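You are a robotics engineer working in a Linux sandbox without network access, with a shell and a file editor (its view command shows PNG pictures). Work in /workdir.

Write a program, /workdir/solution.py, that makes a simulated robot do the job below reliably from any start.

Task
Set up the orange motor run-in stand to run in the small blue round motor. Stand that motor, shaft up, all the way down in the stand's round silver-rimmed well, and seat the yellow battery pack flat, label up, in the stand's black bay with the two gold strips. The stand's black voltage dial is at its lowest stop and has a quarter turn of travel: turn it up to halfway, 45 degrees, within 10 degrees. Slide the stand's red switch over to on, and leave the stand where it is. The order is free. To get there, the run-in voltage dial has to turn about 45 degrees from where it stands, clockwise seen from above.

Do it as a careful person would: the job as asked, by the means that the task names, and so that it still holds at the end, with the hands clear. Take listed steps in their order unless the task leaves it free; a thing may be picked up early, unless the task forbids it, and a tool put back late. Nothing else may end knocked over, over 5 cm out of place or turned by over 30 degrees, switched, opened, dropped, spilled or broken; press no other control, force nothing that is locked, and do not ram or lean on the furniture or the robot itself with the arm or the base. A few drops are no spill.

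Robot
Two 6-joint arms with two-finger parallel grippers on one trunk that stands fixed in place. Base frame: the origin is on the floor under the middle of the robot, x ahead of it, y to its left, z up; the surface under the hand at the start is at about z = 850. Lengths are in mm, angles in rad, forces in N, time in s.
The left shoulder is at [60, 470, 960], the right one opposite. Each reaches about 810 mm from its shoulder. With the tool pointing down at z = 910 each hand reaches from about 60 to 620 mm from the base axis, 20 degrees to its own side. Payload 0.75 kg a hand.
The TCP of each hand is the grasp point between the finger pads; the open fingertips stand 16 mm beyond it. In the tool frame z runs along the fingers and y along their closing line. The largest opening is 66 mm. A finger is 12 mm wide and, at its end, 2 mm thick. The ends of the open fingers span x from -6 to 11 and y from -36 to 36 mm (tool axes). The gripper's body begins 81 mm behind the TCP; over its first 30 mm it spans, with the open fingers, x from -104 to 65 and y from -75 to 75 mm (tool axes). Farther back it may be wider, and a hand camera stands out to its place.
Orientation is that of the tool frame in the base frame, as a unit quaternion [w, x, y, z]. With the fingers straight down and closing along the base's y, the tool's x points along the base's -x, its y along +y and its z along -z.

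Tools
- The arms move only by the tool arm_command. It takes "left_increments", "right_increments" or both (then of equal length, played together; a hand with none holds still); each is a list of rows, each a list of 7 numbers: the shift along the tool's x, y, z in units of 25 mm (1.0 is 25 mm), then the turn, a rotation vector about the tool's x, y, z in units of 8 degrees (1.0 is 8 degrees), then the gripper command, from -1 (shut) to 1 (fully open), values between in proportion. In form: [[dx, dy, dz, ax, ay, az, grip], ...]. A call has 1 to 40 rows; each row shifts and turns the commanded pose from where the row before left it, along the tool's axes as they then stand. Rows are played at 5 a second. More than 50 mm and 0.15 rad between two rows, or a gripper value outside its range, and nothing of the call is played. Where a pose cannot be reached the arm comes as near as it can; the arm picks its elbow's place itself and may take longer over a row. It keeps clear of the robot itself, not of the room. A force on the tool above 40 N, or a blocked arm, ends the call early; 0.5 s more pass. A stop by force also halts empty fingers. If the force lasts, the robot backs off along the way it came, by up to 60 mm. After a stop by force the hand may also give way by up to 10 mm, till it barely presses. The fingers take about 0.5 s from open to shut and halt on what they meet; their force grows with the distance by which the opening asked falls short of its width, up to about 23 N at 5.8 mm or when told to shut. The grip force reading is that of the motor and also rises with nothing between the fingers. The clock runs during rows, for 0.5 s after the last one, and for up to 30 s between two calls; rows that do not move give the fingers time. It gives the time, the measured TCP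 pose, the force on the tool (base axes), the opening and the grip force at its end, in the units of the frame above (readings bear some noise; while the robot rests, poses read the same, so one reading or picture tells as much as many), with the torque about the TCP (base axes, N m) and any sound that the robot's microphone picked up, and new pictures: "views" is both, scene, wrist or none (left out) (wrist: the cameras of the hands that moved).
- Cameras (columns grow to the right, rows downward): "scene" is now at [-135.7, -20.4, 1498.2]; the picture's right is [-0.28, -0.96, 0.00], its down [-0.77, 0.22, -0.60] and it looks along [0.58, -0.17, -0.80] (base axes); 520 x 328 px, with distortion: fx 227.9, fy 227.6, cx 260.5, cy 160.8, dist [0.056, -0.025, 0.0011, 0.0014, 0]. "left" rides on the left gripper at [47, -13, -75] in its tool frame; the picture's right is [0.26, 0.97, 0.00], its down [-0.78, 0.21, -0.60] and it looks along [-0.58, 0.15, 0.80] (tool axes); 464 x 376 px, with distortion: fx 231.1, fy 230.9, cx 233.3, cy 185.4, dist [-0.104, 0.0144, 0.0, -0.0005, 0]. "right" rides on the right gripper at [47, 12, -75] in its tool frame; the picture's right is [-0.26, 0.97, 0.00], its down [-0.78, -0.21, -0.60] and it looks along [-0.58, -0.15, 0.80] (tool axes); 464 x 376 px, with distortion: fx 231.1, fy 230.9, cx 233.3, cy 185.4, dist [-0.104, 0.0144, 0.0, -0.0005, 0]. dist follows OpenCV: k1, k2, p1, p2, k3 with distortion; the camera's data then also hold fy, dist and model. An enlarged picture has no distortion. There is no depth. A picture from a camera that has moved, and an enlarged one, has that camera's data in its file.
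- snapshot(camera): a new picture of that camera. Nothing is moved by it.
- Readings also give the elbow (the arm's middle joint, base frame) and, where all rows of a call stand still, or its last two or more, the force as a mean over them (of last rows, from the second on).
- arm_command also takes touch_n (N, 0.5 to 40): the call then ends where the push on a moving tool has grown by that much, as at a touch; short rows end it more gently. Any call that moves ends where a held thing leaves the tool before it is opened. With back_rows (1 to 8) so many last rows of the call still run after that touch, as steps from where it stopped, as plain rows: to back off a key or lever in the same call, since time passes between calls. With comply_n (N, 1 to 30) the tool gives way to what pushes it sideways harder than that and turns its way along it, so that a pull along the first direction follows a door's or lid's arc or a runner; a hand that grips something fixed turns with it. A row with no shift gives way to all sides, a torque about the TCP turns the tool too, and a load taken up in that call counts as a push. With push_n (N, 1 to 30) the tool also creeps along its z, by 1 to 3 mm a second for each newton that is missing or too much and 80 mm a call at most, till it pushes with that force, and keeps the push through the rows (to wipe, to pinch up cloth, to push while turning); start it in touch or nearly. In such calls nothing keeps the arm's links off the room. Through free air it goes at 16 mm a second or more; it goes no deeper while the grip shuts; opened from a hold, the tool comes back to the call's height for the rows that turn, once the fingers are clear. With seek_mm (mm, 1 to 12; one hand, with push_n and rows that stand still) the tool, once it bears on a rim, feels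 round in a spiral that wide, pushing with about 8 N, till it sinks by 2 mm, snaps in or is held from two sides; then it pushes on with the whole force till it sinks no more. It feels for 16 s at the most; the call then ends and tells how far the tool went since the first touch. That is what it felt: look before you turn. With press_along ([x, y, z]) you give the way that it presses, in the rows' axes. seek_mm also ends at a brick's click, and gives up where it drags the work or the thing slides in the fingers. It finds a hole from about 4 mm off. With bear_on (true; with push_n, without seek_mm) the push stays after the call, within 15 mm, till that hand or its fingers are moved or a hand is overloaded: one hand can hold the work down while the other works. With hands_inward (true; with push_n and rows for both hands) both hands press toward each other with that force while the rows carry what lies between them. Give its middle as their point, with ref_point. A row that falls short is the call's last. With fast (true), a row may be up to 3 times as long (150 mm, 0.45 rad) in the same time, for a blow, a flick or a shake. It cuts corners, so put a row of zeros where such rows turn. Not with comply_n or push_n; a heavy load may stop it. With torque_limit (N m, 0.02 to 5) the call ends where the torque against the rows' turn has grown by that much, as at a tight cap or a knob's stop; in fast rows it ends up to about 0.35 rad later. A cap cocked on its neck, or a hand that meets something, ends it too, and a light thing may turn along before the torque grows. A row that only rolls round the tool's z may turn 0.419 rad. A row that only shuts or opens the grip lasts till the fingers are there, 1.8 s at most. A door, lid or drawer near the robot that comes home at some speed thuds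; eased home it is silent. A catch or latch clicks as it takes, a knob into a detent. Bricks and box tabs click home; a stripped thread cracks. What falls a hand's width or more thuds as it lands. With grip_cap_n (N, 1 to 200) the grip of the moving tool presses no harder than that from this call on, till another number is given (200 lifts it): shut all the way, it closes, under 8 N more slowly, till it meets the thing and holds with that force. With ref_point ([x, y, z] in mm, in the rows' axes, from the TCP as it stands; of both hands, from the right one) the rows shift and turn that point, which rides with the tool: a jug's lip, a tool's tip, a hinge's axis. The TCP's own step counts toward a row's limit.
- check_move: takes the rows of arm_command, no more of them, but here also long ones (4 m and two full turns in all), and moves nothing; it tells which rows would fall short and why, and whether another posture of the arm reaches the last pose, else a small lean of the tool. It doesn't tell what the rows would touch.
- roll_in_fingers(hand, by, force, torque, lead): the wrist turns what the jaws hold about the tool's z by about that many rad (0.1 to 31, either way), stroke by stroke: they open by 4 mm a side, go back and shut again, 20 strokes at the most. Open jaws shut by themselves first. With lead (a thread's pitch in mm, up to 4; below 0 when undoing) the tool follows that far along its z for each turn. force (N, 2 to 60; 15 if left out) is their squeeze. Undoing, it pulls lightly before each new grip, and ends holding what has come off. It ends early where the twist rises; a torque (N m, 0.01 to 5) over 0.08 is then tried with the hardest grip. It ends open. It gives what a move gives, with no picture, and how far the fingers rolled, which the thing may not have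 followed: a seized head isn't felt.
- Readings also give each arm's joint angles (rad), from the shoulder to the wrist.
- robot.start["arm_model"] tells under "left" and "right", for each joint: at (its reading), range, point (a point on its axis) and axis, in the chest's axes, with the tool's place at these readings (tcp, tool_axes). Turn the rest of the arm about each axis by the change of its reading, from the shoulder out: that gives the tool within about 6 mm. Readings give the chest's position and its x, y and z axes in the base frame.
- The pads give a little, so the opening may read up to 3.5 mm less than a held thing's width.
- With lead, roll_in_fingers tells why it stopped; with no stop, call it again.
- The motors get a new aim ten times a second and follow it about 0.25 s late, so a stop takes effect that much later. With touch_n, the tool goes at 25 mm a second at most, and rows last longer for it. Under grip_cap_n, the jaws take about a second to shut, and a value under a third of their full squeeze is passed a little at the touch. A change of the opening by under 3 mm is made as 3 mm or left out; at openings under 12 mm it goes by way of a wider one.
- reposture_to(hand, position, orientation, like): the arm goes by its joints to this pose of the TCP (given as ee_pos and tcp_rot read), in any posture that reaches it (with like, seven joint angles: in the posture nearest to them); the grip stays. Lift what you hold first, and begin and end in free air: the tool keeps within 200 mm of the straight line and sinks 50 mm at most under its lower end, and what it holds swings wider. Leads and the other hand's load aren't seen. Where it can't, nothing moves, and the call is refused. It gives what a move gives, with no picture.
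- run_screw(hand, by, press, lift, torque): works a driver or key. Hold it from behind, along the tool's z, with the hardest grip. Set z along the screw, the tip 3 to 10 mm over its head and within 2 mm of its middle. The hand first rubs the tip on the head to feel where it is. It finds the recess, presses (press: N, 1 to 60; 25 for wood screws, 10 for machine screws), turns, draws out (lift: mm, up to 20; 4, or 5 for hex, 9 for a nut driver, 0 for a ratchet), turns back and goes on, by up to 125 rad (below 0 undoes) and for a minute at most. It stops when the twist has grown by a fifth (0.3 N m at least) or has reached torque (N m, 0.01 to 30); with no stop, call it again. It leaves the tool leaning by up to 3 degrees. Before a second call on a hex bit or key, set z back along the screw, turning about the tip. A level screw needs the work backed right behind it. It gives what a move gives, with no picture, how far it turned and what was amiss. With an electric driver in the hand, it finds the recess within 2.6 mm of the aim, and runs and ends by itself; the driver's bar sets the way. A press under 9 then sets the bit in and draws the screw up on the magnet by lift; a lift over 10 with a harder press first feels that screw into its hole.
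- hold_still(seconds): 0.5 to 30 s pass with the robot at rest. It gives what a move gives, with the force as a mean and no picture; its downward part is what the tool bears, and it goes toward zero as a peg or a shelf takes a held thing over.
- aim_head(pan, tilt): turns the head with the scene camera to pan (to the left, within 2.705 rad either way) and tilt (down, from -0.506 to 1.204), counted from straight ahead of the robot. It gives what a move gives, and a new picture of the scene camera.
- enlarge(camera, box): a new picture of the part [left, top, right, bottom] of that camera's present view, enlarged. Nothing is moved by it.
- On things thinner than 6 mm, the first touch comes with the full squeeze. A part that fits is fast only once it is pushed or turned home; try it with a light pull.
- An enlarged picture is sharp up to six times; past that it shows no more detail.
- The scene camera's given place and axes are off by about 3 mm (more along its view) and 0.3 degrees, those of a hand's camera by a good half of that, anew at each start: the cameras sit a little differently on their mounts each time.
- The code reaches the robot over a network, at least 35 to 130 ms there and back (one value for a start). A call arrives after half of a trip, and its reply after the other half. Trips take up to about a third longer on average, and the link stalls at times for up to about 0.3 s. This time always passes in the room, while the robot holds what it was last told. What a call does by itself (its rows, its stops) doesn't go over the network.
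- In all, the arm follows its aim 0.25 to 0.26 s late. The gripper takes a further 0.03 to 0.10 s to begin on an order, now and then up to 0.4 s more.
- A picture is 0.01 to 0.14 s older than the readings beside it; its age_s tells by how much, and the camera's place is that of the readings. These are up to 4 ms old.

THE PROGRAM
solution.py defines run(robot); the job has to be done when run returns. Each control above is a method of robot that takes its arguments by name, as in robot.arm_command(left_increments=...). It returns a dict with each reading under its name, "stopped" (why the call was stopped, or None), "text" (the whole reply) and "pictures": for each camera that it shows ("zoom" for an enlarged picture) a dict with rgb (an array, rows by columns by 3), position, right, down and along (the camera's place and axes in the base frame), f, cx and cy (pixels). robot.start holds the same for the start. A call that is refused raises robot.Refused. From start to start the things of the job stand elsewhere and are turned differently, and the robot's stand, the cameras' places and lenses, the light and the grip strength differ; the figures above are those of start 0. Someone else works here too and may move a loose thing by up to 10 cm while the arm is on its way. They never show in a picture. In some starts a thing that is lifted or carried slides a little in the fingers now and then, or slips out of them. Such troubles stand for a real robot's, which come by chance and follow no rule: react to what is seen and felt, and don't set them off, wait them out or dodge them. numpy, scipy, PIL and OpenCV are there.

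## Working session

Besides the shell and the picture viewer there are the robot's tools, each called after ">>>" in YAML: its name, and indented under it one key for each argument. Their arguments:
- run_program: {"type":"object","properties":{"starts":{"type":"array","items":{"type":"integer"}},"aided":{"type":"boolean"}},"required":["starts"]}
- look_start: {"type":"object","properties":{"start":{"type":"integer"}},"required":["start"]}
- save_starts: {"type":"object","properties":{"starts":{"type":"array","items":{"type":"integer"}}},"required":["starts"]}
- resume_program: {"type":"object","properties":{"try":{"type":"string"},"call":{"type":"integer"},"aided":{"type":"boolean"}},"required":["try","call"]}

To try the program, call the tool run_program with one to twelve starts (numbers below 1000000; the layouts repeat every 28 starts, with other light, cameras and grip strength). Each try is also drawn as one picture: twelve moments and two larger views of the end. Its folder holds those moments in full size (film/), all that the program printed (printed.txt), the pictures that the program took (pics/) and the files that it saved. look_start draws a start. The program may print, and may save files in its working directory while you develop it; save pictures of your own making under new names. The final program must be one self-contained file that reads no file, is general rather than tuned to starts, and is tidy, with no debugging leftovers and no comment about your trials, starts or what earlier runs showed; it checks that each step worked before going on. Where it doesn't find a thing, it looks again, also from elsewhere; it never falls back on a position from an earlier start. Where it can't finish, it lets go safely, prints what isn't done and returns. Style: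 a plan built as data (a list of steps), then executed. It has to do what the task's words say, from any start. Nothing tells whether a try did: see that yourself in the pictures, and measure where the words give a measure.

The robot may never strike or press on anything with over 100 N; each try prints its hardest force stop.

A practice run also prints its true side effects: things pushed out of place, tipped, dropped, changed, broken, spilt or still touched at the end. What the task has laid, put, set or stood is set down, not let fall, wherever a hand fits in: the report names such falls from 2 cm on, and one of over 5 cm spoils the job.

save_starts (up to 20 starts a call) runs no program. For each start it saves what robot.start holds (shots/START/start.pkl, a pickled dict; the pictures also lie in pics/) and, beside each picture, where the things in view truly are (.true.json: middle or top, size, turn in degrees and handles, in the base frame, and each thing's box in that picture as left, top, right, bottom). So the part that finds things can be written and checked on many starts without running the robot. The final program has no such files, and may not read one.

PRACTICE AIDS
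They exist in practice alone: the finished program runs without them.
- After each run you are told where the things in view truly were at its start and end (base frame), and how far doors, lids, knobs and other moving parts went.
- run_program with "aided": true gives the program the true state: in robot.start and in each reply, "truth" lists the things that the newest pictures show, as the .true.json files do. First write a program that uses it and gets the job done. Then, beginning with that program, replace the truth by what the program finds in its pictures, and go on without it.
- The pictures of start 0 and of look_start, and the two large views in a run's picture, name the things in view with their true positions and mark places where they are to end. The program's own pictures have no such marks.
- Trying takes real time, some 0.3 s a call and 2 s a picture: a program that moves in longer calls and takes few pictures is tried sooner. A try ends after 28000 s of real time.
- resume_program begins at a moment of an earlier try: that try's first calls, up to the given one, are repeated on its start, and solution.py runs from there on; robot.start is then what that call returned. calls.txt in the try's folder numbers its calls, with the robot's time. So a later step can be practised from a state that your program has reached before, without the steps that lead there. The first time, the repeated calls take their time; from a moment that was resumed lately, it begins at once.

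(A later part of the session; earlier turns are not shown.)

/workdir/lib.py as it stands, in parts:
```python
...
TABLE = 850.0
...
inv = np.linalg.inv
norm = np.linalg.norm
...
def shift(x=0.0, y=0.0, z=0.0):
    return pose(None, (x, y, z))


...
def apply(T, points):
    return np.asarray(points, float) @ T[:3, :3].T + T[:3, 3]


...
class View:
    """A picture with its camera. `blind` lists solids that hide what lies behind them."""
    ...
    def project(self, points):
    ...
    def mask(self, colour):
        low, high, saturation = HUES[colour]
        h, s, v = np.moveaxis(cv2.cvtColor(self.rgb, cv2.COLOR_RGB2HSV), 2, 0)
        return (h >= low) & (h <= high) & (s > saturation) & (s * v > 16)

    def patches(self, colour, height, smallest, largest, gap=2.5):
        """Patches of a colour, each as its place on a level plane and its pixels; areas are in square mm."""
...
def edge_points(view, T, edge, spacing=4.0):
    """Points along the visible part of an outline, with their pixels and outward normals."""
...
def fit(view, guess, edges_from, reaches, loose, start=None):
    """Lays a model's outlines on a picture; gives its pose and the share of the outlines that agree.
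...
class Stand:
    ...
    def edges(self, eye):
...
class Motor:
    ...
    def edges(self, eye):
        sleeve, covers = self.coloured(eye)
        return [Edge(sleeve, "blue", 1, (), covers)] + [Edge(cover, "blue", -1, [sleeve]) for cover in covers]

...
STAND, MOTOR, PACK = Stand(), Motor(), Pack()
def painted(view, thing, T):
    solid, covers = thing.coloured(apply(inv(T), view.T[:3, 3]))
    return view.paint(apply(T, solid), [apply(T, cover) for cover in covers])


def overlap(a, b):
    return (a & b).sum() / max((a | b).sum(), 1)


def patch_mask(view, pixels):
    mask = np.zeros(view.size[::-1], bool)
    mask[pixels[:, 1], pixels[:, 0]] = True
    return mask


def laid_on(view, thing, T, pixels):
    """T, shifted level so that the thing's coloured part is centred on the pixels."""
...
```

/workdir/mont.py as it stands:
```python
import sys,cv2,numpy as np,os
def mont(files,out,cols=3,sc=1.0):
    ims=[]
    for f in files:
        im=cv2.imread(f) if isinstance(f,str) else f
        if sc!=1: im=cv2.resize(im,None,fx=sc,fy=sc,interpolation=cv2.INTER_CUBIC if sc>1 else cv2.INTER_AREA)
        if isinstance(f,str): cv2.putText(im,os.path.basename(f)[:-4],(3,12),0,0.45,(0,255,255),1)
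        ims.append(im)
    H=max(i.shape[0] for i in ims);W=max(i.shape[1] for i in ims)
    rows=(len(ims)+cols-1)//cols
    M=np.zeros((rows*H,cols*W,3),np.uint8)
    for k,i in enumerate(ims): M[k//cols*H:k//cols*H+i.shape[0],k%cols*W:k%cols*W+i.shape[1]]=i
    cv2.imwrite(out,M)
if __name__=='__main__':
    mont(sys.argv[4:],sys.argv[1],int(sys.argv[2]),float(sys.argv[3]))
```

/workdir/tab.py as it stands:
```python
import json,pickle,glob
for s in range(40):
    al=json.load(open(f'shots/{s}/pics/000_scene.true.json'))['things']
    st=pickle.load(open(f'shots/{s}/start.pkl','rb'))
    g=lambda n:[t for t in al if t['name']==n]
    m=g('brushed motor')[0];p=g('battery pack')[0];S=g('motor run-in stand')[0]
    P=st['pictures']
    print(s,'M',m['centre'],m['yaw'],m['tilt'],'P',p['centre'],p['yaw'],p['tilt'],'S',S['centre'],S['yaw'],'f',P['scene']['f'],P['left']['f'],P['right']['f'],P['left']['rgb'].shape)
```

```bash
cd /workdir && python3 -c "
import pickle,json
s=pickle.load(open('shots/0/start.pkl','rb'))
print(s.keys())
print(json.dumps(s['arm_model'],indent=0).replace('\n',' '))
print(open('shots/0/pics/'+sorted(__import__('os').listdir('shots/0/pics'))[0]).read()[:300] if 0 else sorted(__import__('os').listdir('shots/0/pics')))
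L=pickle.load(open('runs/008_start2/log.pkl','rb'))
for t in L['truth']: print(t)
"; python3 tab.py | head -40; ls runs
```

```text
dict_keys(['stopped', 'text', 't', 'left_ee_pos', 'left_tcp_rot', 'left_force', 'left_torque', 'left_gripper_width', 'left_grip_force', 'left_joint angles', 'left_elbow', 'right_ee_pos', 'right_tcp_rot', 'right_force', 'right_torque', 'right_gripper_width', 'right_grip_force', 'right_joint angles', 'right_elbow', 'chest position', 'chest axes', 'head pan, tilt', 'pictures', 'arm_model'])
{ "left": { "at": [ 1.06291, 0.39933, 0.0, 0.85539, 0.0, 1.89962, 1.06133 ], "range": [ [ -3.05433, 3.05433 ], [ -1.81514, 1.22173 ], [ 0.0, 0.0 ], [ 0.03491, 3.10669 ], [ -3.05433, 3.05433 ], [ -1.8326, 2.19911 ], [ -3.05433, 3.05433 ] ], "point": [ [ 60.0, 470.0, -48.1 ], [ 60.0, 470.0, 0.0 ], [ 60.0, 470.0, 0.0 ], [ 143.4, 320.1, 253.3 ], [ 235.8, 154.0, 315.4 ], [ 282.1, 71.0, 346.5 ], [ 281.4, 72.2, 241.8 ] ], "axis": [ [ 0.0, 0.0, -1.0 ], [ 0.8738, 0.4863, 0.0 ], [ 0.0, 0.0, 0.0 ], [ 0.8738, 0.4863, 0.0 ], [ -0.4622, 0.8305, -0.3109 ], [ 0.8738, 0.4863, 0.0 ], [ 0.0061, -0.011, 0.9999 ] ], "slides": [ false, false, false, false, false, false, false ], "tcp": [ 280.9, 73.2, 146.8 ], "tool_axes": [ [ -1.0, 0.0009, 0.0053 ], [ 0.0009, 0.9999, 0.011 ], [ -0.0053, 0.011, -0.9999 ] ] }, "right": { "at": [ 0.87424, 0.13369, 0.0, 1.24145, 0.0, 1.77692, 0.87266 ], "range": [ [ -3.05433, 3.05433 ], [ -1.81514, 1.22173 ], [ 0.0, 0.0 ], [ 0.03491, 3.10669 ], [ -3.05433, 3.05433 ], [ -1.8326, 2.19911 ], [ -3.05433, 3.05433 ] ], "point": [ [ 60.0, -470.0, -48.0 ], [ 60.0, -470.0, 0.0 ], [ 60.0, -470.0, 0.0 ], [ 123.5, -394.0, 289.4 ], [ 249.4, -243.6, 328.2 ], [ 312.4, -168.3, 347.7 ], [ 311.6, -169.2, 242.9 ] ], "axis": [ [ 0.0, 0.0, 1.0 ], [ -0.767, 0.6416, 0.0 ],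 [ 0.0, 0.0, 0.0 ], [ -0.767, 0.6416, 0.0 ], [ 0.6294, 0.7524, 0.1943 ], [ -0.767, 0.6416, 0.0 ], [ -0.0068, -0.0081, -0.9999 ] ], "slides": [ false, false, false, false, false, false, false ], "tcp": [ 311.1, -169.9, 147.9 ], "tool_axes": [ [ -1.0, -0.0007, 0.006 ], [ -0.0007, 1.0, -0.0081 ], [ -0.006, -0.0081, -0.9999 ] ] } }
['000_left.json', '000_left.png', '000_left.true.json', '000_right.json', '000_right.png', '000_right.true.json', '000_scene.json', '000_scene.png', '000_scene.true.json']
{'name': 'brushed motor', 'centre': [304.0, -233.0, 866.0], 'size': [24.0, 24.0, 33.0], 'yaw': 101.0, 'tilt': 0, 'foot_top_z': [850.0, 883.0]}
{'name': 'run-in stand motor well', 'top': [420.0, -98.0, 876.0], 'size': [27.0, 27.0], 'yaw': -90.0}
{'name': 'battery pack', 'centre': [291.0, -13.0, 858.0], 'size': [30.0, 48.0, 17.0], 'yaw': 178.0, 'tilt': 0, 'foot_top_z': [850.0, 867.0]}
{'name': 'run-in stand pack bay', 'top': [414.0, 0.0, 878.0], 'size': [34.0, 52.0], 'yaw': -90.0}
{'name': 'run-in voltage dial', 'centre': [374.0, -54.0, 884.0], 'handles': [[374.0, -54.0, 889.0]], 'moves': 'turns', 'axis': [0.0, 0.0, -1.0], 'pivot': [374.0, -54.0, 876.0], 'now': 0.0, 'shut_open': [0.0, 90.0]}
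{'name': 'run-in stand switch', 'centre': [371.0, -3.0, 880.0], 'handles': [[371.0, -3.0, 881.0]], 'moves': 'slides', 'axis': [0.0, -1.0, 0.0], 'now': 0.0, 'shut_open': [0.0, 8.0]}
{'name': 'battery pack', 'centre': [520.0, -350.0, 858.0], 'size': [30.0, 48.0, 17.0], 'yaw': -20.0, 'tilt': 0, 'foot_top_z': [850.0, 867.0]}
{'name': 'ribbed front wheel', 'centre': [540.0, 400.0, 877.0], 'size': [55.0, 55.0, 16.0], 'yaw': 0.0, 'tilt': 90, 'foot_top_z': [850.0, 905.0]}
{'name': 'front suspension arm', 'centre': [538.0, 437.0, 875.0], 'moves': 'turns', 'axis': [-0.98, -0.03, 0.2], 'pivot': [534.0, 457.0, 868.0], 'now': -0.1, 'shut_open': [-2.0, 11.0]}
{'name': 'front suspension arm', 'centre': [536.0, 514.0, 875.0], 'moves': 'turns', 'axis': [0.98, 0.03, -0.2], 'pivot': [533.0, 493.0, 868.0], 'now': -0.1, 'shut_open': [-2.0, 11.0]}
{'name': 'ribbed front wheel', 'centre': [538.0, 548.0, 877.0], 'size': [55.0, 55.0, 16.0], 'yaw': -3.0, 'tilt': 87, 'foot_top_z': [850.0, 905.0]}
{'name': 'steering bellcrank', 'centre': [565.0, 466.0, 872.0], 'moves': 'turns', 'axis': [0.0, 0.0, -1.0], 'pivot': [567.0, 466.0, 872.0], 'now': -0.0, 'shut_open': [-25.0, 25.0]}
0 M [441.0, -320.0, 866.0] 177.0 0 P [268.0, 102.0, 858.0] 60.0 0 S [400.0, -50.0, 871.0] -90.0 f 227.9 231.1 231.1 (376, 464, 3)
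1 M [345.0, -164.0, 866.0] -86.0 0 P [309.0, 150.0, 858.0] -53.0 0 S [400.0, -50.0, 871.0] -90.0 f 230.3 231.1 231.1 (376, 464, 3)
2 M [304.0, -233.0, 866.0] 101.0 0 P [291.0, -13.0, 858.0] 178.0 0 S [400.0, -50.0, 871.0] -90.0 f 227.4 231.1 231.1 (376, 464, 3)
3 M [415.0, -339.0, 866.0] 12.0 0 P [410.0, 169.0, 858.0] 94.0 0 S [400.0, -50.0, 871.0] -90.0 f 203.7 231.1 231.1 (376, 464, 3)
4 M [301.0, -261.0, 866.0] 135.0 0 P [342.0, 185.0, 858.0] 54.0 0 S [400.0, -100.0, 871.0] -90.0 f 262.7 231.1 231.1 (376, 464, 3)
5 M [334.0, -161.0, 866.0] -71.0 0 P [273.0, 117.0, 858.0] 44.0 0 S [400.0, -50.0, 871.0] -90.0 f 232.6 231.1 231.1 (376, 464, 3)
6 M [446.0, -175.0, 866.0] 113.0 0 P [423.0, 202.0, 858.0] -62.0 0 S [450.0, -50.0, 871.0] -90.0 f 228.7 231.1 231.1 (376, 464, 3)
7 M [425.0, -212.0, 866.0] -143.0 0 P [409.0, 253.0, 858.0] -130.0 0 S [450.0, 0.0, 871.0] -90.0 f 208.0 231.1 231.1 (376, 464, 3)
8 M [319.0, -182.0, 866.0] -73.0 0 P [398.0, 83.0, 858.0] -80.0 0 S [400.0, -50.0, 871.0] -90.0 f 249.2 231.1 231.1 (376, 464, 3)
9 M [437.0, -321.0, 866.0] 178.0 0 P [304.0, 151.0, 858.0] 75.0 0 S [400.0, -50.0, 871.0] -90.0 f 234.0 231.1 231.1 (376, 464, 3)
10 M [300.0, -177.0, 866.0] -13.0 0 P [417.0, 191.0, 858.0] -180.0 0 S [400.0, -50.0, 871.0] -90.0 f 209.8 231.1 231.1 (376, 464, 3)
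11 M [309.0, -148.0, 866.0] 158.0 0 P [271.0, 206.0, 858.0] 127.0 0 S [400.0, -50.0, 871.0] -90.0 f 257.5 231.1 231.1 (376, 464, 3)
12 M [336.0, -296.0, 866.0] -161.0 0 P [308.0, 145.0, 858.0] -139.0 0 S [400.0, -50.0, 871.0] -90.0 f 215.6 231.1 231.1 (376, 464, 3)
13 M [352.0, -293.0, 866.0] 80.0 0 P [479.0, 169.0, 858.0] -148.0 0 S [450.0, 0.0, 871.0] -90.0 f 212.0 231.1 231.1 (376, 464, 3)
14 M [276.0, -136.0, 866.0] 176.0 0 P [354.0, 55.0, 858.0] 35.0 0 S [450.0, 0.0, 871.0] -90.0 f 206.5 231.1 231.1 (376, 464, 3)
15 M [258.0, -262.0, 866.0] -69.0 0 P [263.0, 34.0, 858.0] -40.0 0 S [400.0, -50.0, 871.0] -90.0 f 222.0 231.1 231.1 (376, 464, 3)
16 M [409.0, -233.0, 866.0] 138.0 0 P [265.0, 37.0, 858.0] -161.0 0 S [400.0, -50.0, 871.0] -90.0 f 238.4 231.1 231.1 (376, 464, 3)
17 M [407.0, -298.0, 866.0] 2.0 0 P [276.0, 189.0, 858.0] 159.0 0 S [400.0, -50.0, 871.0] -90.0 f 232.8 231.1 231.1 (376, 464, 3)
18 M [260.0, -275.0, 866.0] -46.0 0 P [356.0, 154.0, 858.0] -64.0 0 S [400.0, -50.0, 871.0] -90.0 f 257.8 231.1 231.1 (376, 464, 3)
19 M [365.0, -348.0, 866.0] -134.0 0 P [315.0, 97.0, 858.0] 66.0 0 S [400.0, -100.0, 871.0] -90.0 f 232.2 231.1 231.1 (376, 464, 3)
20 M [474.0, -296.0, 866.0] 17.0 0 P [459.0, 45.0, 858.0] 114.0 0 S [450.0, -100.0, 871.0] -90.0 f 224.8 231.1 231.1 (376, 464, 3)
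21 M [410.0, -352.0, 866.0] -68.0 0 P [272.0, 101.0, 858.0] -152.0 0 S [450.0, -50.0, 871.0] -90.0 f 202.8 231.1 231.1 (376, 464, 3)
22 M [408.0, -274.0, 866.0] -160.0 0 P [411.0, 140.0, 858.0] 106.0 0 S [400.0, -50.0, 871.0] -90.0 f 231.5 231.1 231.1 (376, 464, 3)
23 M [344.0, -292.0, 866.0] -114.0 0 P [419.0, 211.0, 858.0] -63.0 0 S [400.0, -50.0, 871.0] -90.0 f 207.3 231.1 231.1 (376, 464, 3)
24 M [293.0, -158.0, 866.0] 170.0 0 P [441.0, 138.0, 858.0] -30.0 0 S [400.0, -50.0, 871.0] -90.0 f 226.0 231.1 231.1 (376, 464, 3)
25 M [280.0, -304.0, 866.0] 60.0 0 P [354.0, 153.0, 858.0] -156.0 0 S [400.0, -50.0, 871.0] -90.0 f 226.7 231.1 231.1 (376, 464, 3)
26 M [473.0, -281.0, 866.0] 95.0 0 P [457.0, 22.0, 858.0] 159.0 0 S [450.0, -100.0, 871.0] -90.0 f 249.5 231.1 231.1 (376, 464, 3)
27 M [213.0, -236.0, 866.0] -167.0 0 P [278.0, -38.0, 858.0] -64.0 0 S [400.0, -100.0, 871.0] -90.0 f 271.7 231.1 231.1 (376, 464, 3)
28 M [441.0, -320.0, 866.0] 177.0 0 P [268.0, 102.0, 858.0] 60.0 0 S [400.0, -50.0, 871.0] -90.0 f 232.6 231.1 231.1 (376, 464, 3)
29 M [345.0, -164.0, 866.0] -86.0 0 P [309.0, 150.0, 858.0] -53.0 0 S [400.0, -50.0, 871.0] -90.0 f 226.4 231.1 231.1 (376, 464, 3)
30 M [304.0, -233.0, 866.0] 101.0 0 P [291.0, -13.0, 858.0] 178.0 0 S [400.0, -50.0, 871.0] -90.0 f 209.2 231.1 231.1 (376, 464, 3)
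31 M [415.0, -339.0, 866.0] 12.0 0 P [410.0, 169.0, 858.0] 94.0 0 S [400.0, -50.0, 871.0] -90.0 f 218.2 231.1 231.1 (376, 464, 3)
32 M [301.0, -261.0, 866.0] 135.0 0 P [342.0, 185.0, 858.0] 54.0 0 S [400.0, -100.0, 871.0] -90.0 f 253.0 231.1 231.1 (376, 464, 3)
33 M [334.0, -161.0, 866.0] -71.0 0 P [273.0, 117.0, 858.0] 44.0 0 S [400.0, -50.0, 871.0] -90.0 f 230.0 231.1 231.1 (376, 464, 3)
34 M [446.0, -175.0, 866.0] 113.0 0 P [423.0, 202.0, 858.0] -62.0 0 S [450.0, -50.0, 871.0] -90.0 f 263.1 231.1 231.1 (376, 464, 3)
35 M [425.0, -212.0, 866.0] -143.0 0 P [409.0, 253.0, 858.0] -130.0 0 S [450.0, 0.0, 871.0] -90.0 f 210.6 231.1 231.1 (376, 464, 3)
36 M [319.0, -182.0, 866.0] -73.0 0 P [398.0, 83.0, 858.0] -80.0 0 S [400.0, -50.0, 871.0] -90.0 f 222.0 231.1 231.1 (376, 464, 3)
37 M [437.0, -321.0, 866.0] 178.0 0 P [304.0, 151.0, 858.0] 75.0 0 S [400.0, -50.0, 871.0] -90.0 f 231.6 231.1 231.1 (376, 464, 3)
38 M [300.0, -177.0, 866.0] -13.0 0 P [417.0, 191.0, 858.0] -180.0 0 S [400.0, -50.0, 871.0] -90.0 f 234.8 231.1 231.1 (376, 464, 3)
39 M [309.0, -148.0, 866.0] 158.0 0 P [271.0, 206.0, 858.0] 127.0 0 S [400.0, -50.0, 871.0] -90.0 f 213.6 231.1 231.1 (376, 464, 3)
002_start1
004_start0
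005_start0
006_start0
007_start0
008_start10
008_start2
008_start4
008_start5
008_start6
008_start7
```

View /workdir/start0/pics/000_scene.png

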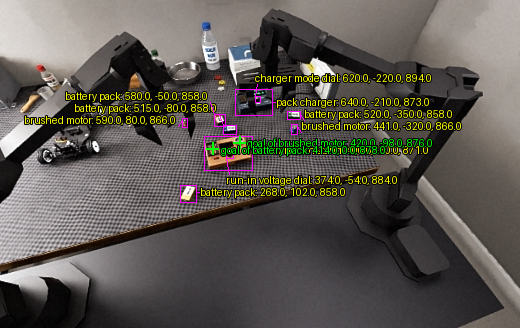

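```bash
cd /workdir && python3 -c "
import pickle,cv2,numpy as np
from mont import mont
for r in ('005','006','007'):
    L=pickle.load(open(f'runs/{r}_start0/log.pkl','rb'))
    print(r,len(L),[(x[0],list(x[1]['pictures'])) for x in L] if isinstance(L,list) else L.keys())
"
ls runs/005_start0/pics | grep png | tr '\n' ' '; echo; ls runs/006_start0/pics | grep png| tr '\n' ' '; echo; ls runs/007_start0/pics | grep png| tr '\n' ' '
```

```text
005 70 [('left', []), ('right', ['right']), ('right', []), ('right', []), ('right', []), ('right', ['right']), ('right', ['right']), ('right', ['right']), ('right', ['right']), ('right', ['right']), ('right', ['right']), ('right', ['right']), ('right', ['right']), ('right', ['right']), ('right', ['right']), ('right', ['right']), ('right', ['right']), ('right', ['right']), ('right', ['right']), ('right', ['right']), ('right', ['right']), ('right', ['right']), ('right', ['right']), ('right', ['right']), ('right', ['right']), ('right', ['right']), ('right', ['right']), ('right', ['right']), ('right', ['right']), ('right', ['right']), ('right', ['right']), ('right', ['right']), ('right', ['right']), ('right', ['right']), ('right', ['right']), ('right', ['right']), ('right', ['right']), ('right', ['right']), ('right', ['right']), ('right', ['right']), ('right', ['right']), ('right', ['zoom']), ('right', ['right']), ('right', ['zoom']), ('right', ['right']), ('right', ['zoom']), ('right', ['right']), ('right', ['zoom']), ('right', ['right']), ('right', ['zoom']), ('right', ['right']), ('right', ['zoom']), ('right', ['right']), ('right', ['zoom']), ('right', ['right']), ('right', ['zoom']), ('right', ['right']), ('right', ['zoom']), ('right', []), ('right', []), ('left', ['left']), ('left', ['zoom']), ('left', ['left']), ('left', ['zoom']),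 ('left', ['left']), ('left', ['zoom']), ('left', ['left']), ('left', ['zoom']), ('left', []), ('scene', ['zoom'])]
006 43 [('right', []), ('right', ['right']), ('right', ['zoom']), ('right', []), ('right', ['right']), ('right', ['zoom']), ('right', []), ('right', ['right']), ('right', ['zoom']), ('right', []), ('right', ['right']), ('right', ['zoom']), ('right', []), ('right', []), ('right', []), ('right', []), ('right', ['zoom']), ('right', ['right']), ('right', ['zoom']), ('right', ['right']), ('right', ['zoom']), ('right', ['right']), ('right', ['zoom']), ('right', []), ('left', []), ('left', ['left']), ('left', ['zoom']), ('left', []), ('left', ['left']), ('left', ['zoom']), ('left', []), ('left', ['left']), ('left', ['zoom']), ('left', []), ('left', []), ('left', []), ('left', []), ('left', ['left']), ('left', ['zoom']), ('left', ['left']), ('left', ['zoom']), ('left', ['left']), ('left', ['zoom'])]
007 27 [('left', []), ('right', ['right']), ('right', []), ('right', ['right']), ('right', ['zoom']), ('right', []), ('right', ['right']), ('right', ['zoom']), ('right', []), ('right', ['right']), ('right', ['zoom']), ('right', []), ('right', ['right']), ('right', ['zoom']), ('right', []), ('right', []), ('right', []), ('right', []), ('right', ['zoom']), ('right', ['right']), ('right', ['zoom']), ('right', ['right']), ('right', ['zoom']), ('right', ['right']), ('right', ['zoom']), ('right', ['right']), ('right', ['zoom'])]
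000_left.png 000_right.png 000_scene.png 002_right.png 007_right.png 008_right.png 009_right.png 010_right.png 011_right.png 013_right.png 014_right.png 015_right.png 016_right.png 017_right.png 018_right.png 019_right.png 021_right.png 022_right.png 023_right.png 024_right.png 025_right.png 026_right.png 027_right.png 029_right.png 030_right.png 031_right.png 032_right.png 033_right.png 034_right.png 035_right.png 037_right.png 038_right.png 039_right.png 040_right.png 041_right.png 042_right.png 043_right.png 045_right.png 046_right.png 047_right.png 048_zoom.png 049_right.png 051_zoom.png 052_right.png 053_zoom.png 054_right.png 056_zoom.png 057_right.png 058_zoom.png 059_right.png 061_zoom.png 062_right.png 063_zoom.png 064_right.png 065_zoom.png 066_right.png 068_zoom.png 072_left.png 073_zoom.png 074_left.png 076_zoom.png 077_left.png 078_zoom.png 079_left.png 081_zoom.png 083_zoom.png 
000_left.png 000_right.png 000_scene.png 002_right.png 003_zoom.png 006_right.png 007_zoom.png 009_right.png 010_zoom.png 013_right.png 014_zoom.png 020_zoom.png 021_right.png 022_zoom.png 023_right.png 024_zoom.png 025_right.png 027_zoom.png 031_left.png 032_zoom.png 034_left.png 036_zoom.png 038_left.png 039_zoom.png 045_left.png 046_zoom.png 047_left.png 048_zoom.png 050_left.png 051_zoom.png 
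000_left.png 000_right.png 000_scene.png 002_scene.png 003_right.png 004_right.png 005_scene.png 006_right.png 008_right.png 009_zoom.png 012_right.png 013_zoom.png 015_right.png 016_zoom.png 019_right.png 020_zoom.png 026_zoom.png 027_right.png 028_zoom.png 029_right.png 030_zoom.png 031_right.png 033_zoom.png 034_right.png 035_zoom.png 
```

```bash
cd /workdir && python3 mont.py v/a.png 4 0.85 runs/005_start0/pics/0{49_right,51_zoom,62_right,63_zoom}.png runs/006_start0/pics/0{21_right,22_zoom,47_left,48_zoom}.png runs/007_start0/pics/0{19_right,20_zoom,34_right,35_zoom}.png
```

```text
(no output)
```

View /workdir/v/a.png

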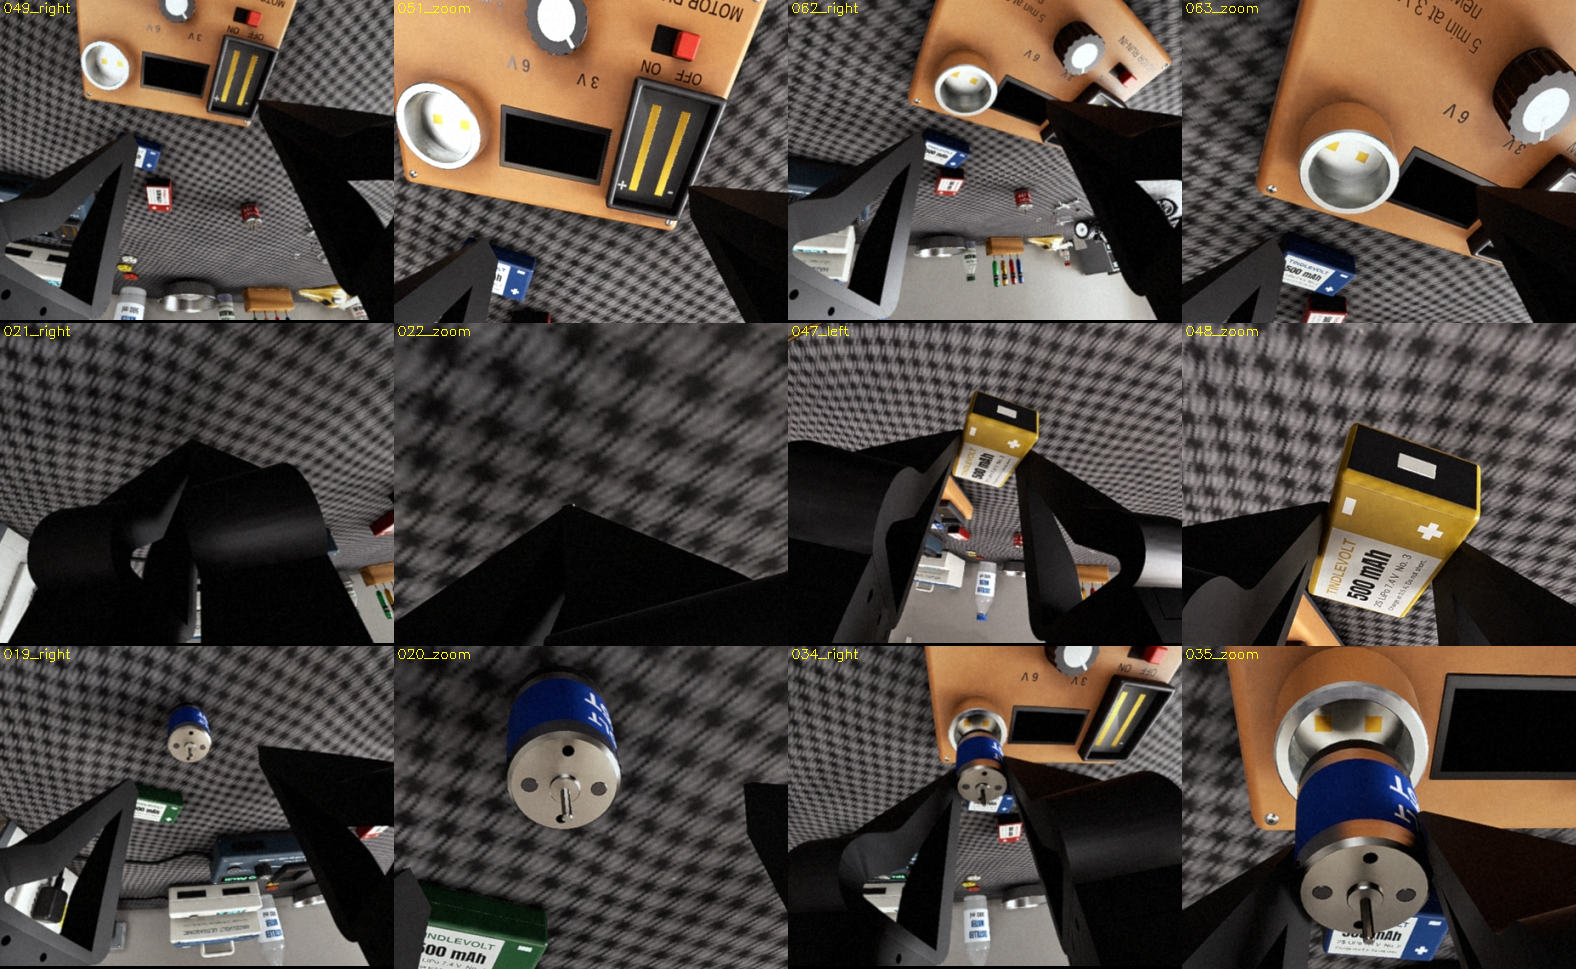

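```bash
cd /workdir && cat > t2.py <<'EOF'
import pickle,glob,time
from lib import *
from mont import mont
np.set_printoptions(precision=1,suppress=True,linewidth=200)
ims=[]
for f in sorted(glob.glob('runs/008*/log.pkl')):
    L=pickle.load(open(f,'rb')); v=View(L['scene'])
    row=[]
    for (t,p),th in zip(L['close'][:2],(MOTOR,PACK)):
        z=View(p,v.gains)
        u,w=z.project(t['centre']).astype(int)
        im=np.clip(p['rgb'][...,::-1],0,255).astype(np.uint8)
        m=(z.mask(th.colour)*255).astype(np.uint8)
        row+=[cv2.resize(im[w-64:w+64,u-64:u+64],None,fx=2,fy=2,interpolation=cv2.INTER_CUBIC),cv2.resize(cv2.cvtColor(m[w-64:w+64,u-64:u+64],8),None,fx=2,fy=2)]
    ims+=row
    ims+=[cv2.resize(L['close'][3][1]['rgb'][:,96:423,::-1],(256,256))]
mont(ims,'v/a.png',5,1)
EOF
python3 t2.py
```

```text
Traceback (most recent call last):
  File "/workdir/t2.py", line 16, in <module>
    ims+=[cv2.resize(L['close'][3][1]['rgb'][:,96:423,::-1],(256,256))]
                     ~~~~~~~~~~^^^
IndexError: list index out of range
```

View /workdir/v/a.png

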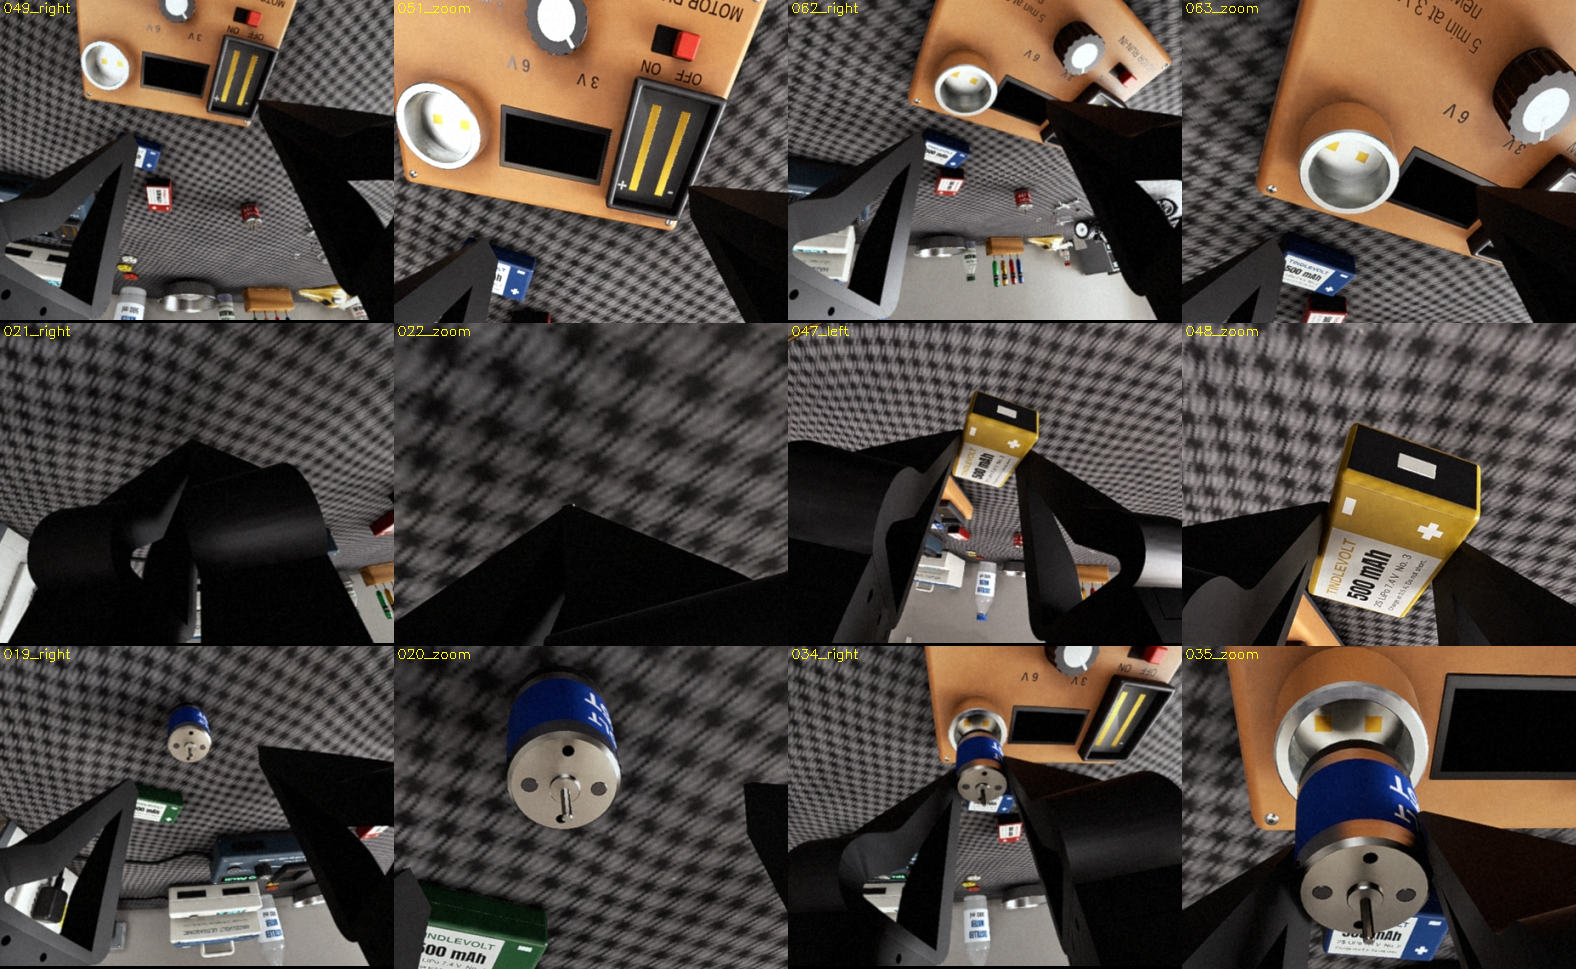

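```bash
cd /workdir && sed -i "s/    ims+=\[cv2.resize(L\['close'\]\[3\].*/    ims+=[cv2.resize(L['scene']['rgb'][60:260,160:360,::-1],(256,256))]/" t2.py && python3 t2.py
```

```text
(no output)
```

View /workdir/v/a.png

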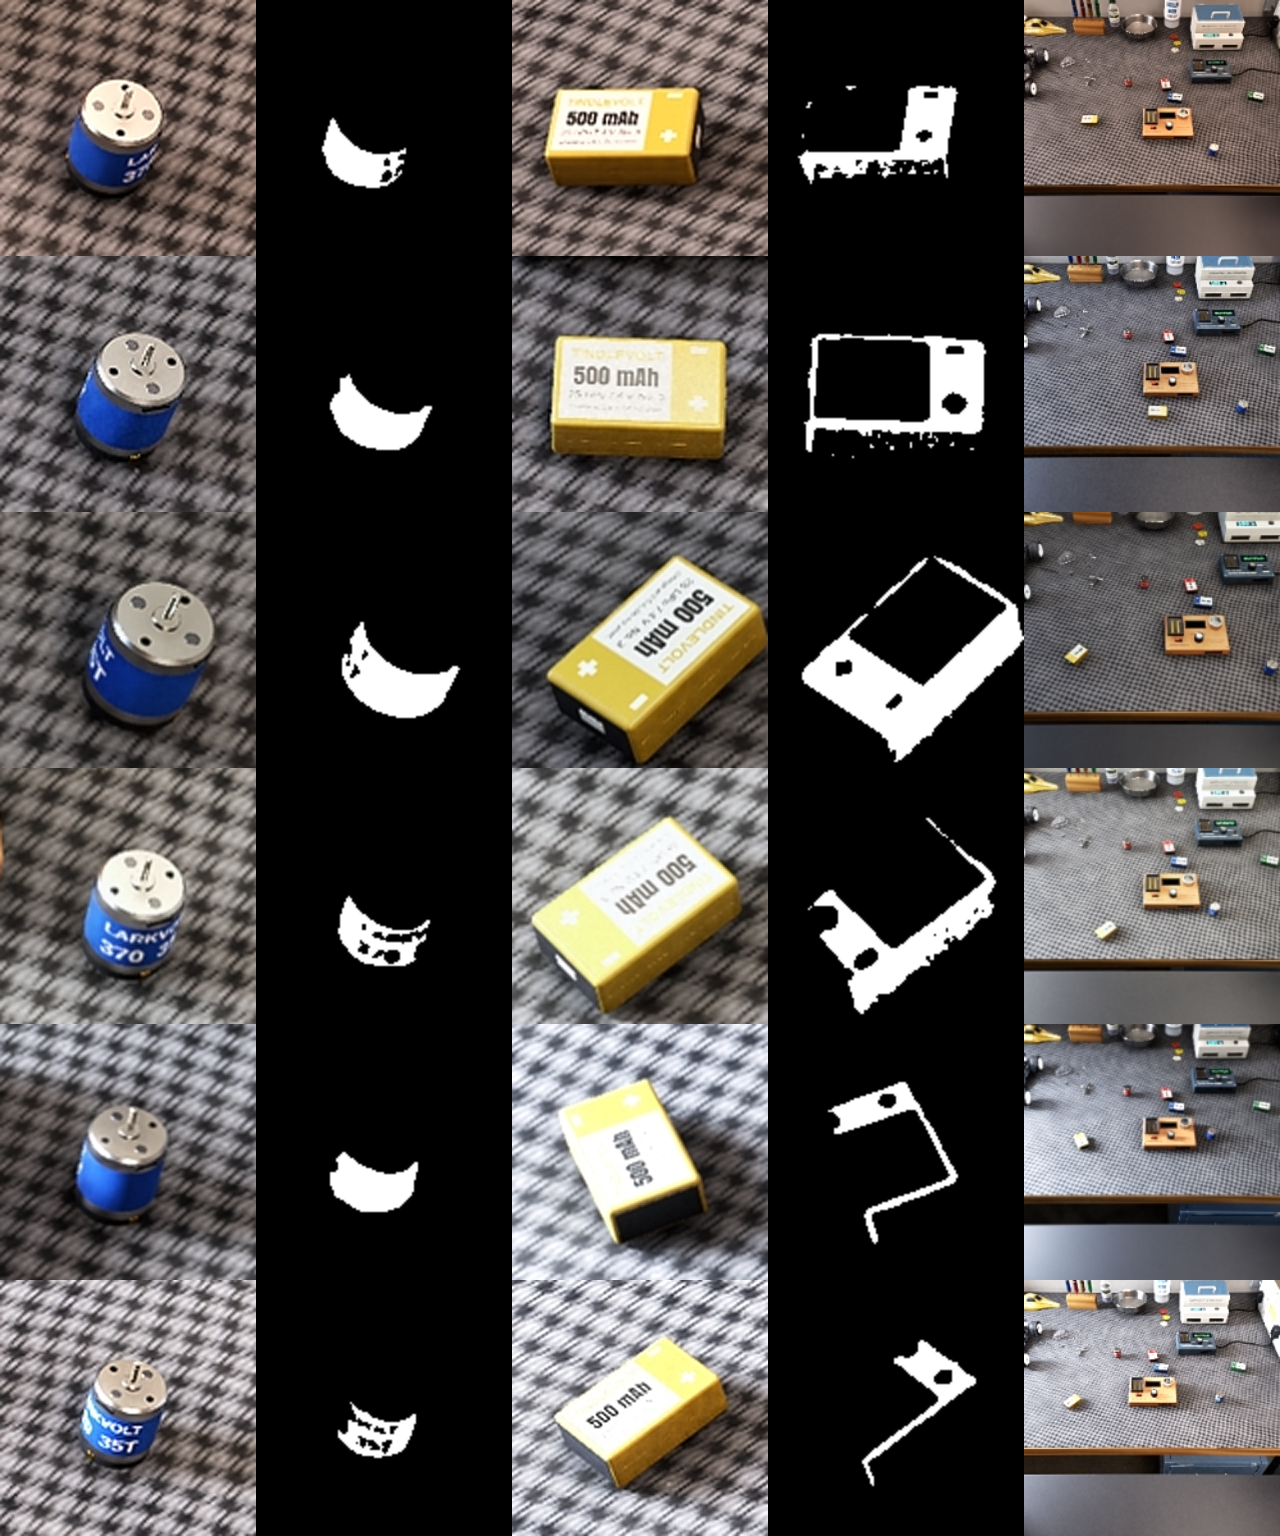

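```bash
cd /workdir && cat > t3.py <<'EOF'
import pickle,glob,time
from lib import *
from mont import mont
np.set_printoptions(precision=1,suppress=True,linewidth=200)
ims=[]
for f in sorted(glob.glob('runs/008*/log.pkl')):
    L=pickle.load(open(f,'rb')); v=View(L['scene'])
    t,p=L['close'][1]; z=View(p,v.gains)
    h,s,vv=np.moveaxis(cv2.cvtColor(z.rgb,cv2.COLOR_RGB2HSV),2,0)
    u,w=z.project(t['centre']).astype(int)
    m=np.zeros(h.shape,bool); m[w-60:w+60,u-60:u+60]=1
    m&=(s>0.25)&(s*vv>25)
    print(f,'pack hue',np.percentile(h[m],[2,10,50,90,98]),'sat',np.percentile(s[m],[2,50,98])*100)
    h,s,vv=np.moveaxis(cv2.cvtColor(v.rgb,cv2.COLOR_RGB2HSV),2,0)
    P=sorted(v.patches('orange',TABLE+26,6000,30000),key=lambda q:norm(q[0][:2]-[420,-50]))[0][1]
    print('    stand hue',np.percentile(h[P[:,1],P[:,0]],[2,10,50,90,98]),np.percentile(s[P[:,1],P[:,0]],[2,50,98])*100)
    t,p=L['close'][0]; z=View(p,v.gains)
    for pl,x in z.patches('blue',TABLE+15,40,620):
        T=laid_on(z,MOTOR,shift(*pl[:2],TABLE),x)
        a=painted(z,MOTOR,T); b=patch_mask(z,x)
        T2,sh=fit(z,T,MOTOR.edges,(6,4,3),(10,1,.2,15))
        print('    motor',T[:3,3],overlap(a,b),T2[:3,3],sh,t['centre'])
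        u,w=x.mean(0).astype(int)
        im=p['rgb'][...,::-1].copy(); im=cv2.resize(im[w-50:w+50,u-50:u+50],None,fx=4,fy=4,interpolation=cv2.INTER_CUBIC)
        for e in MOTOR.edges(apply(inv(T2),z.T[:3,3])):
            _,px,_=edge_points(z,T2,e,2)
            for q in px: cv2.circle(im,tuple(((q-[u-50,w-50]+.5)*4).astype(int)),1,(0,255,0),-1)
        ims.append(im)
mont(ims,'v/a.png',3,1)
EOF
python3 t3.py
```

```text
runs/008_start10/log.pkl pack hue [36.2 38.8 44.  62.1 74.6] sat [27.5 68.8 96.3]
    stand hue [16.8 22.9 34.8 41.1 45.9] [26.7 43.1 84.3]
    motor [ 297.4 -170.4  850. ] 0.7471698113207547 [ 296.8 -171.7  850.1] 1.0 [300.0, -177.0, 866.0]
runs/008_start2/log.pkl pack hue [36.7 38.1 47.6 54.9 56.4] sat [26.9 52.  91.6]
    stand hue [16.3 21.9 31.9 36.  43.7] [25.9 44.4 75.9]
    motor [ 300.1 -231.9  850. ] 0.869653767820774 [ 299.6 -232.2  850.1] 1.0 [304.0, -233.0, 866.0]
runs/008_start4/log.pkl pack hue [39.  40.6 49.9 54.9 57.5] sat [28.9 63.  91.3]
    stand hue [20.6 23.9 33.5 37.4 46. ] [28.4 47.4 76.4]
    motor [ 296.9 -264.8  850. ] 0.8854559155990958 [ 296.9 -264.4  850.1] 1.0 [301.0, -261.0, 866.0]
runs/008_start5/log.pkl pack hue [38.2 40.  47.9 64.6 65.2] sat [25.7 50.1 86.6]
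    stand hue [21.4 25.6 36.4 42.1 46.5] [25.6 37.2 71.2]
    motor [ 328.7 -159.   850. ] 0.5634674922600619 [ 327.6 -161.2  850.1] 1.0 [334.0, -161.0, 866.0]
runs/008_start6/log.pkl pack hue [36.  39.9 59.6 60.2 60.5] sat [25.8 40.4 66.6]
    stand hue [17.4 22.2 30.9 36.2 38.4] [27.2 47.7 78.9]
    motor [ 441.1 -170.9  850. ] 0.880093131548312 [ 440.7 -171.4  850. ] 1.0 [446.0, -175.0, 866.0]
runs/008_start7/log.pkl pack hue [34.6 37.9 39.3 68.3 70.8] sat [27.6 75.8 88.4]
    stand hue [19.7 22.2 34.  42.8 47. ] [26.2 40.6 72.7]
    motor [540.8 -43.5 850. ] 0.22504230118443316 [540.8 -43.5 850. ] 0.0 [425.0, -212.0, 866.0]Traceback (most recent call last):
  File "/workdir/t3.py", line 24, in <module>
    im=p['rgb'][...,::-1].copy(); im=cv2.resize(im[w-50:w+50,u-50:u+50],None,fx=4,fy=4,interpolation=cv2.INTER_CUBIC)
                                     ~~~~~~~~~~^^^^^^^^^^^^^^^^^^^^^^^^^^^^^^^^^^^^^^^^^^^^^^^^^^^^^^^^^^^^^^^^^^^^^^
cv2.error: OpenCV(4.12.0) /io/opencv/modules/imgproc/src/resize.cpp:4208: error: (-215:Assertion failed) !ssize.empty() in function 'resize'
```

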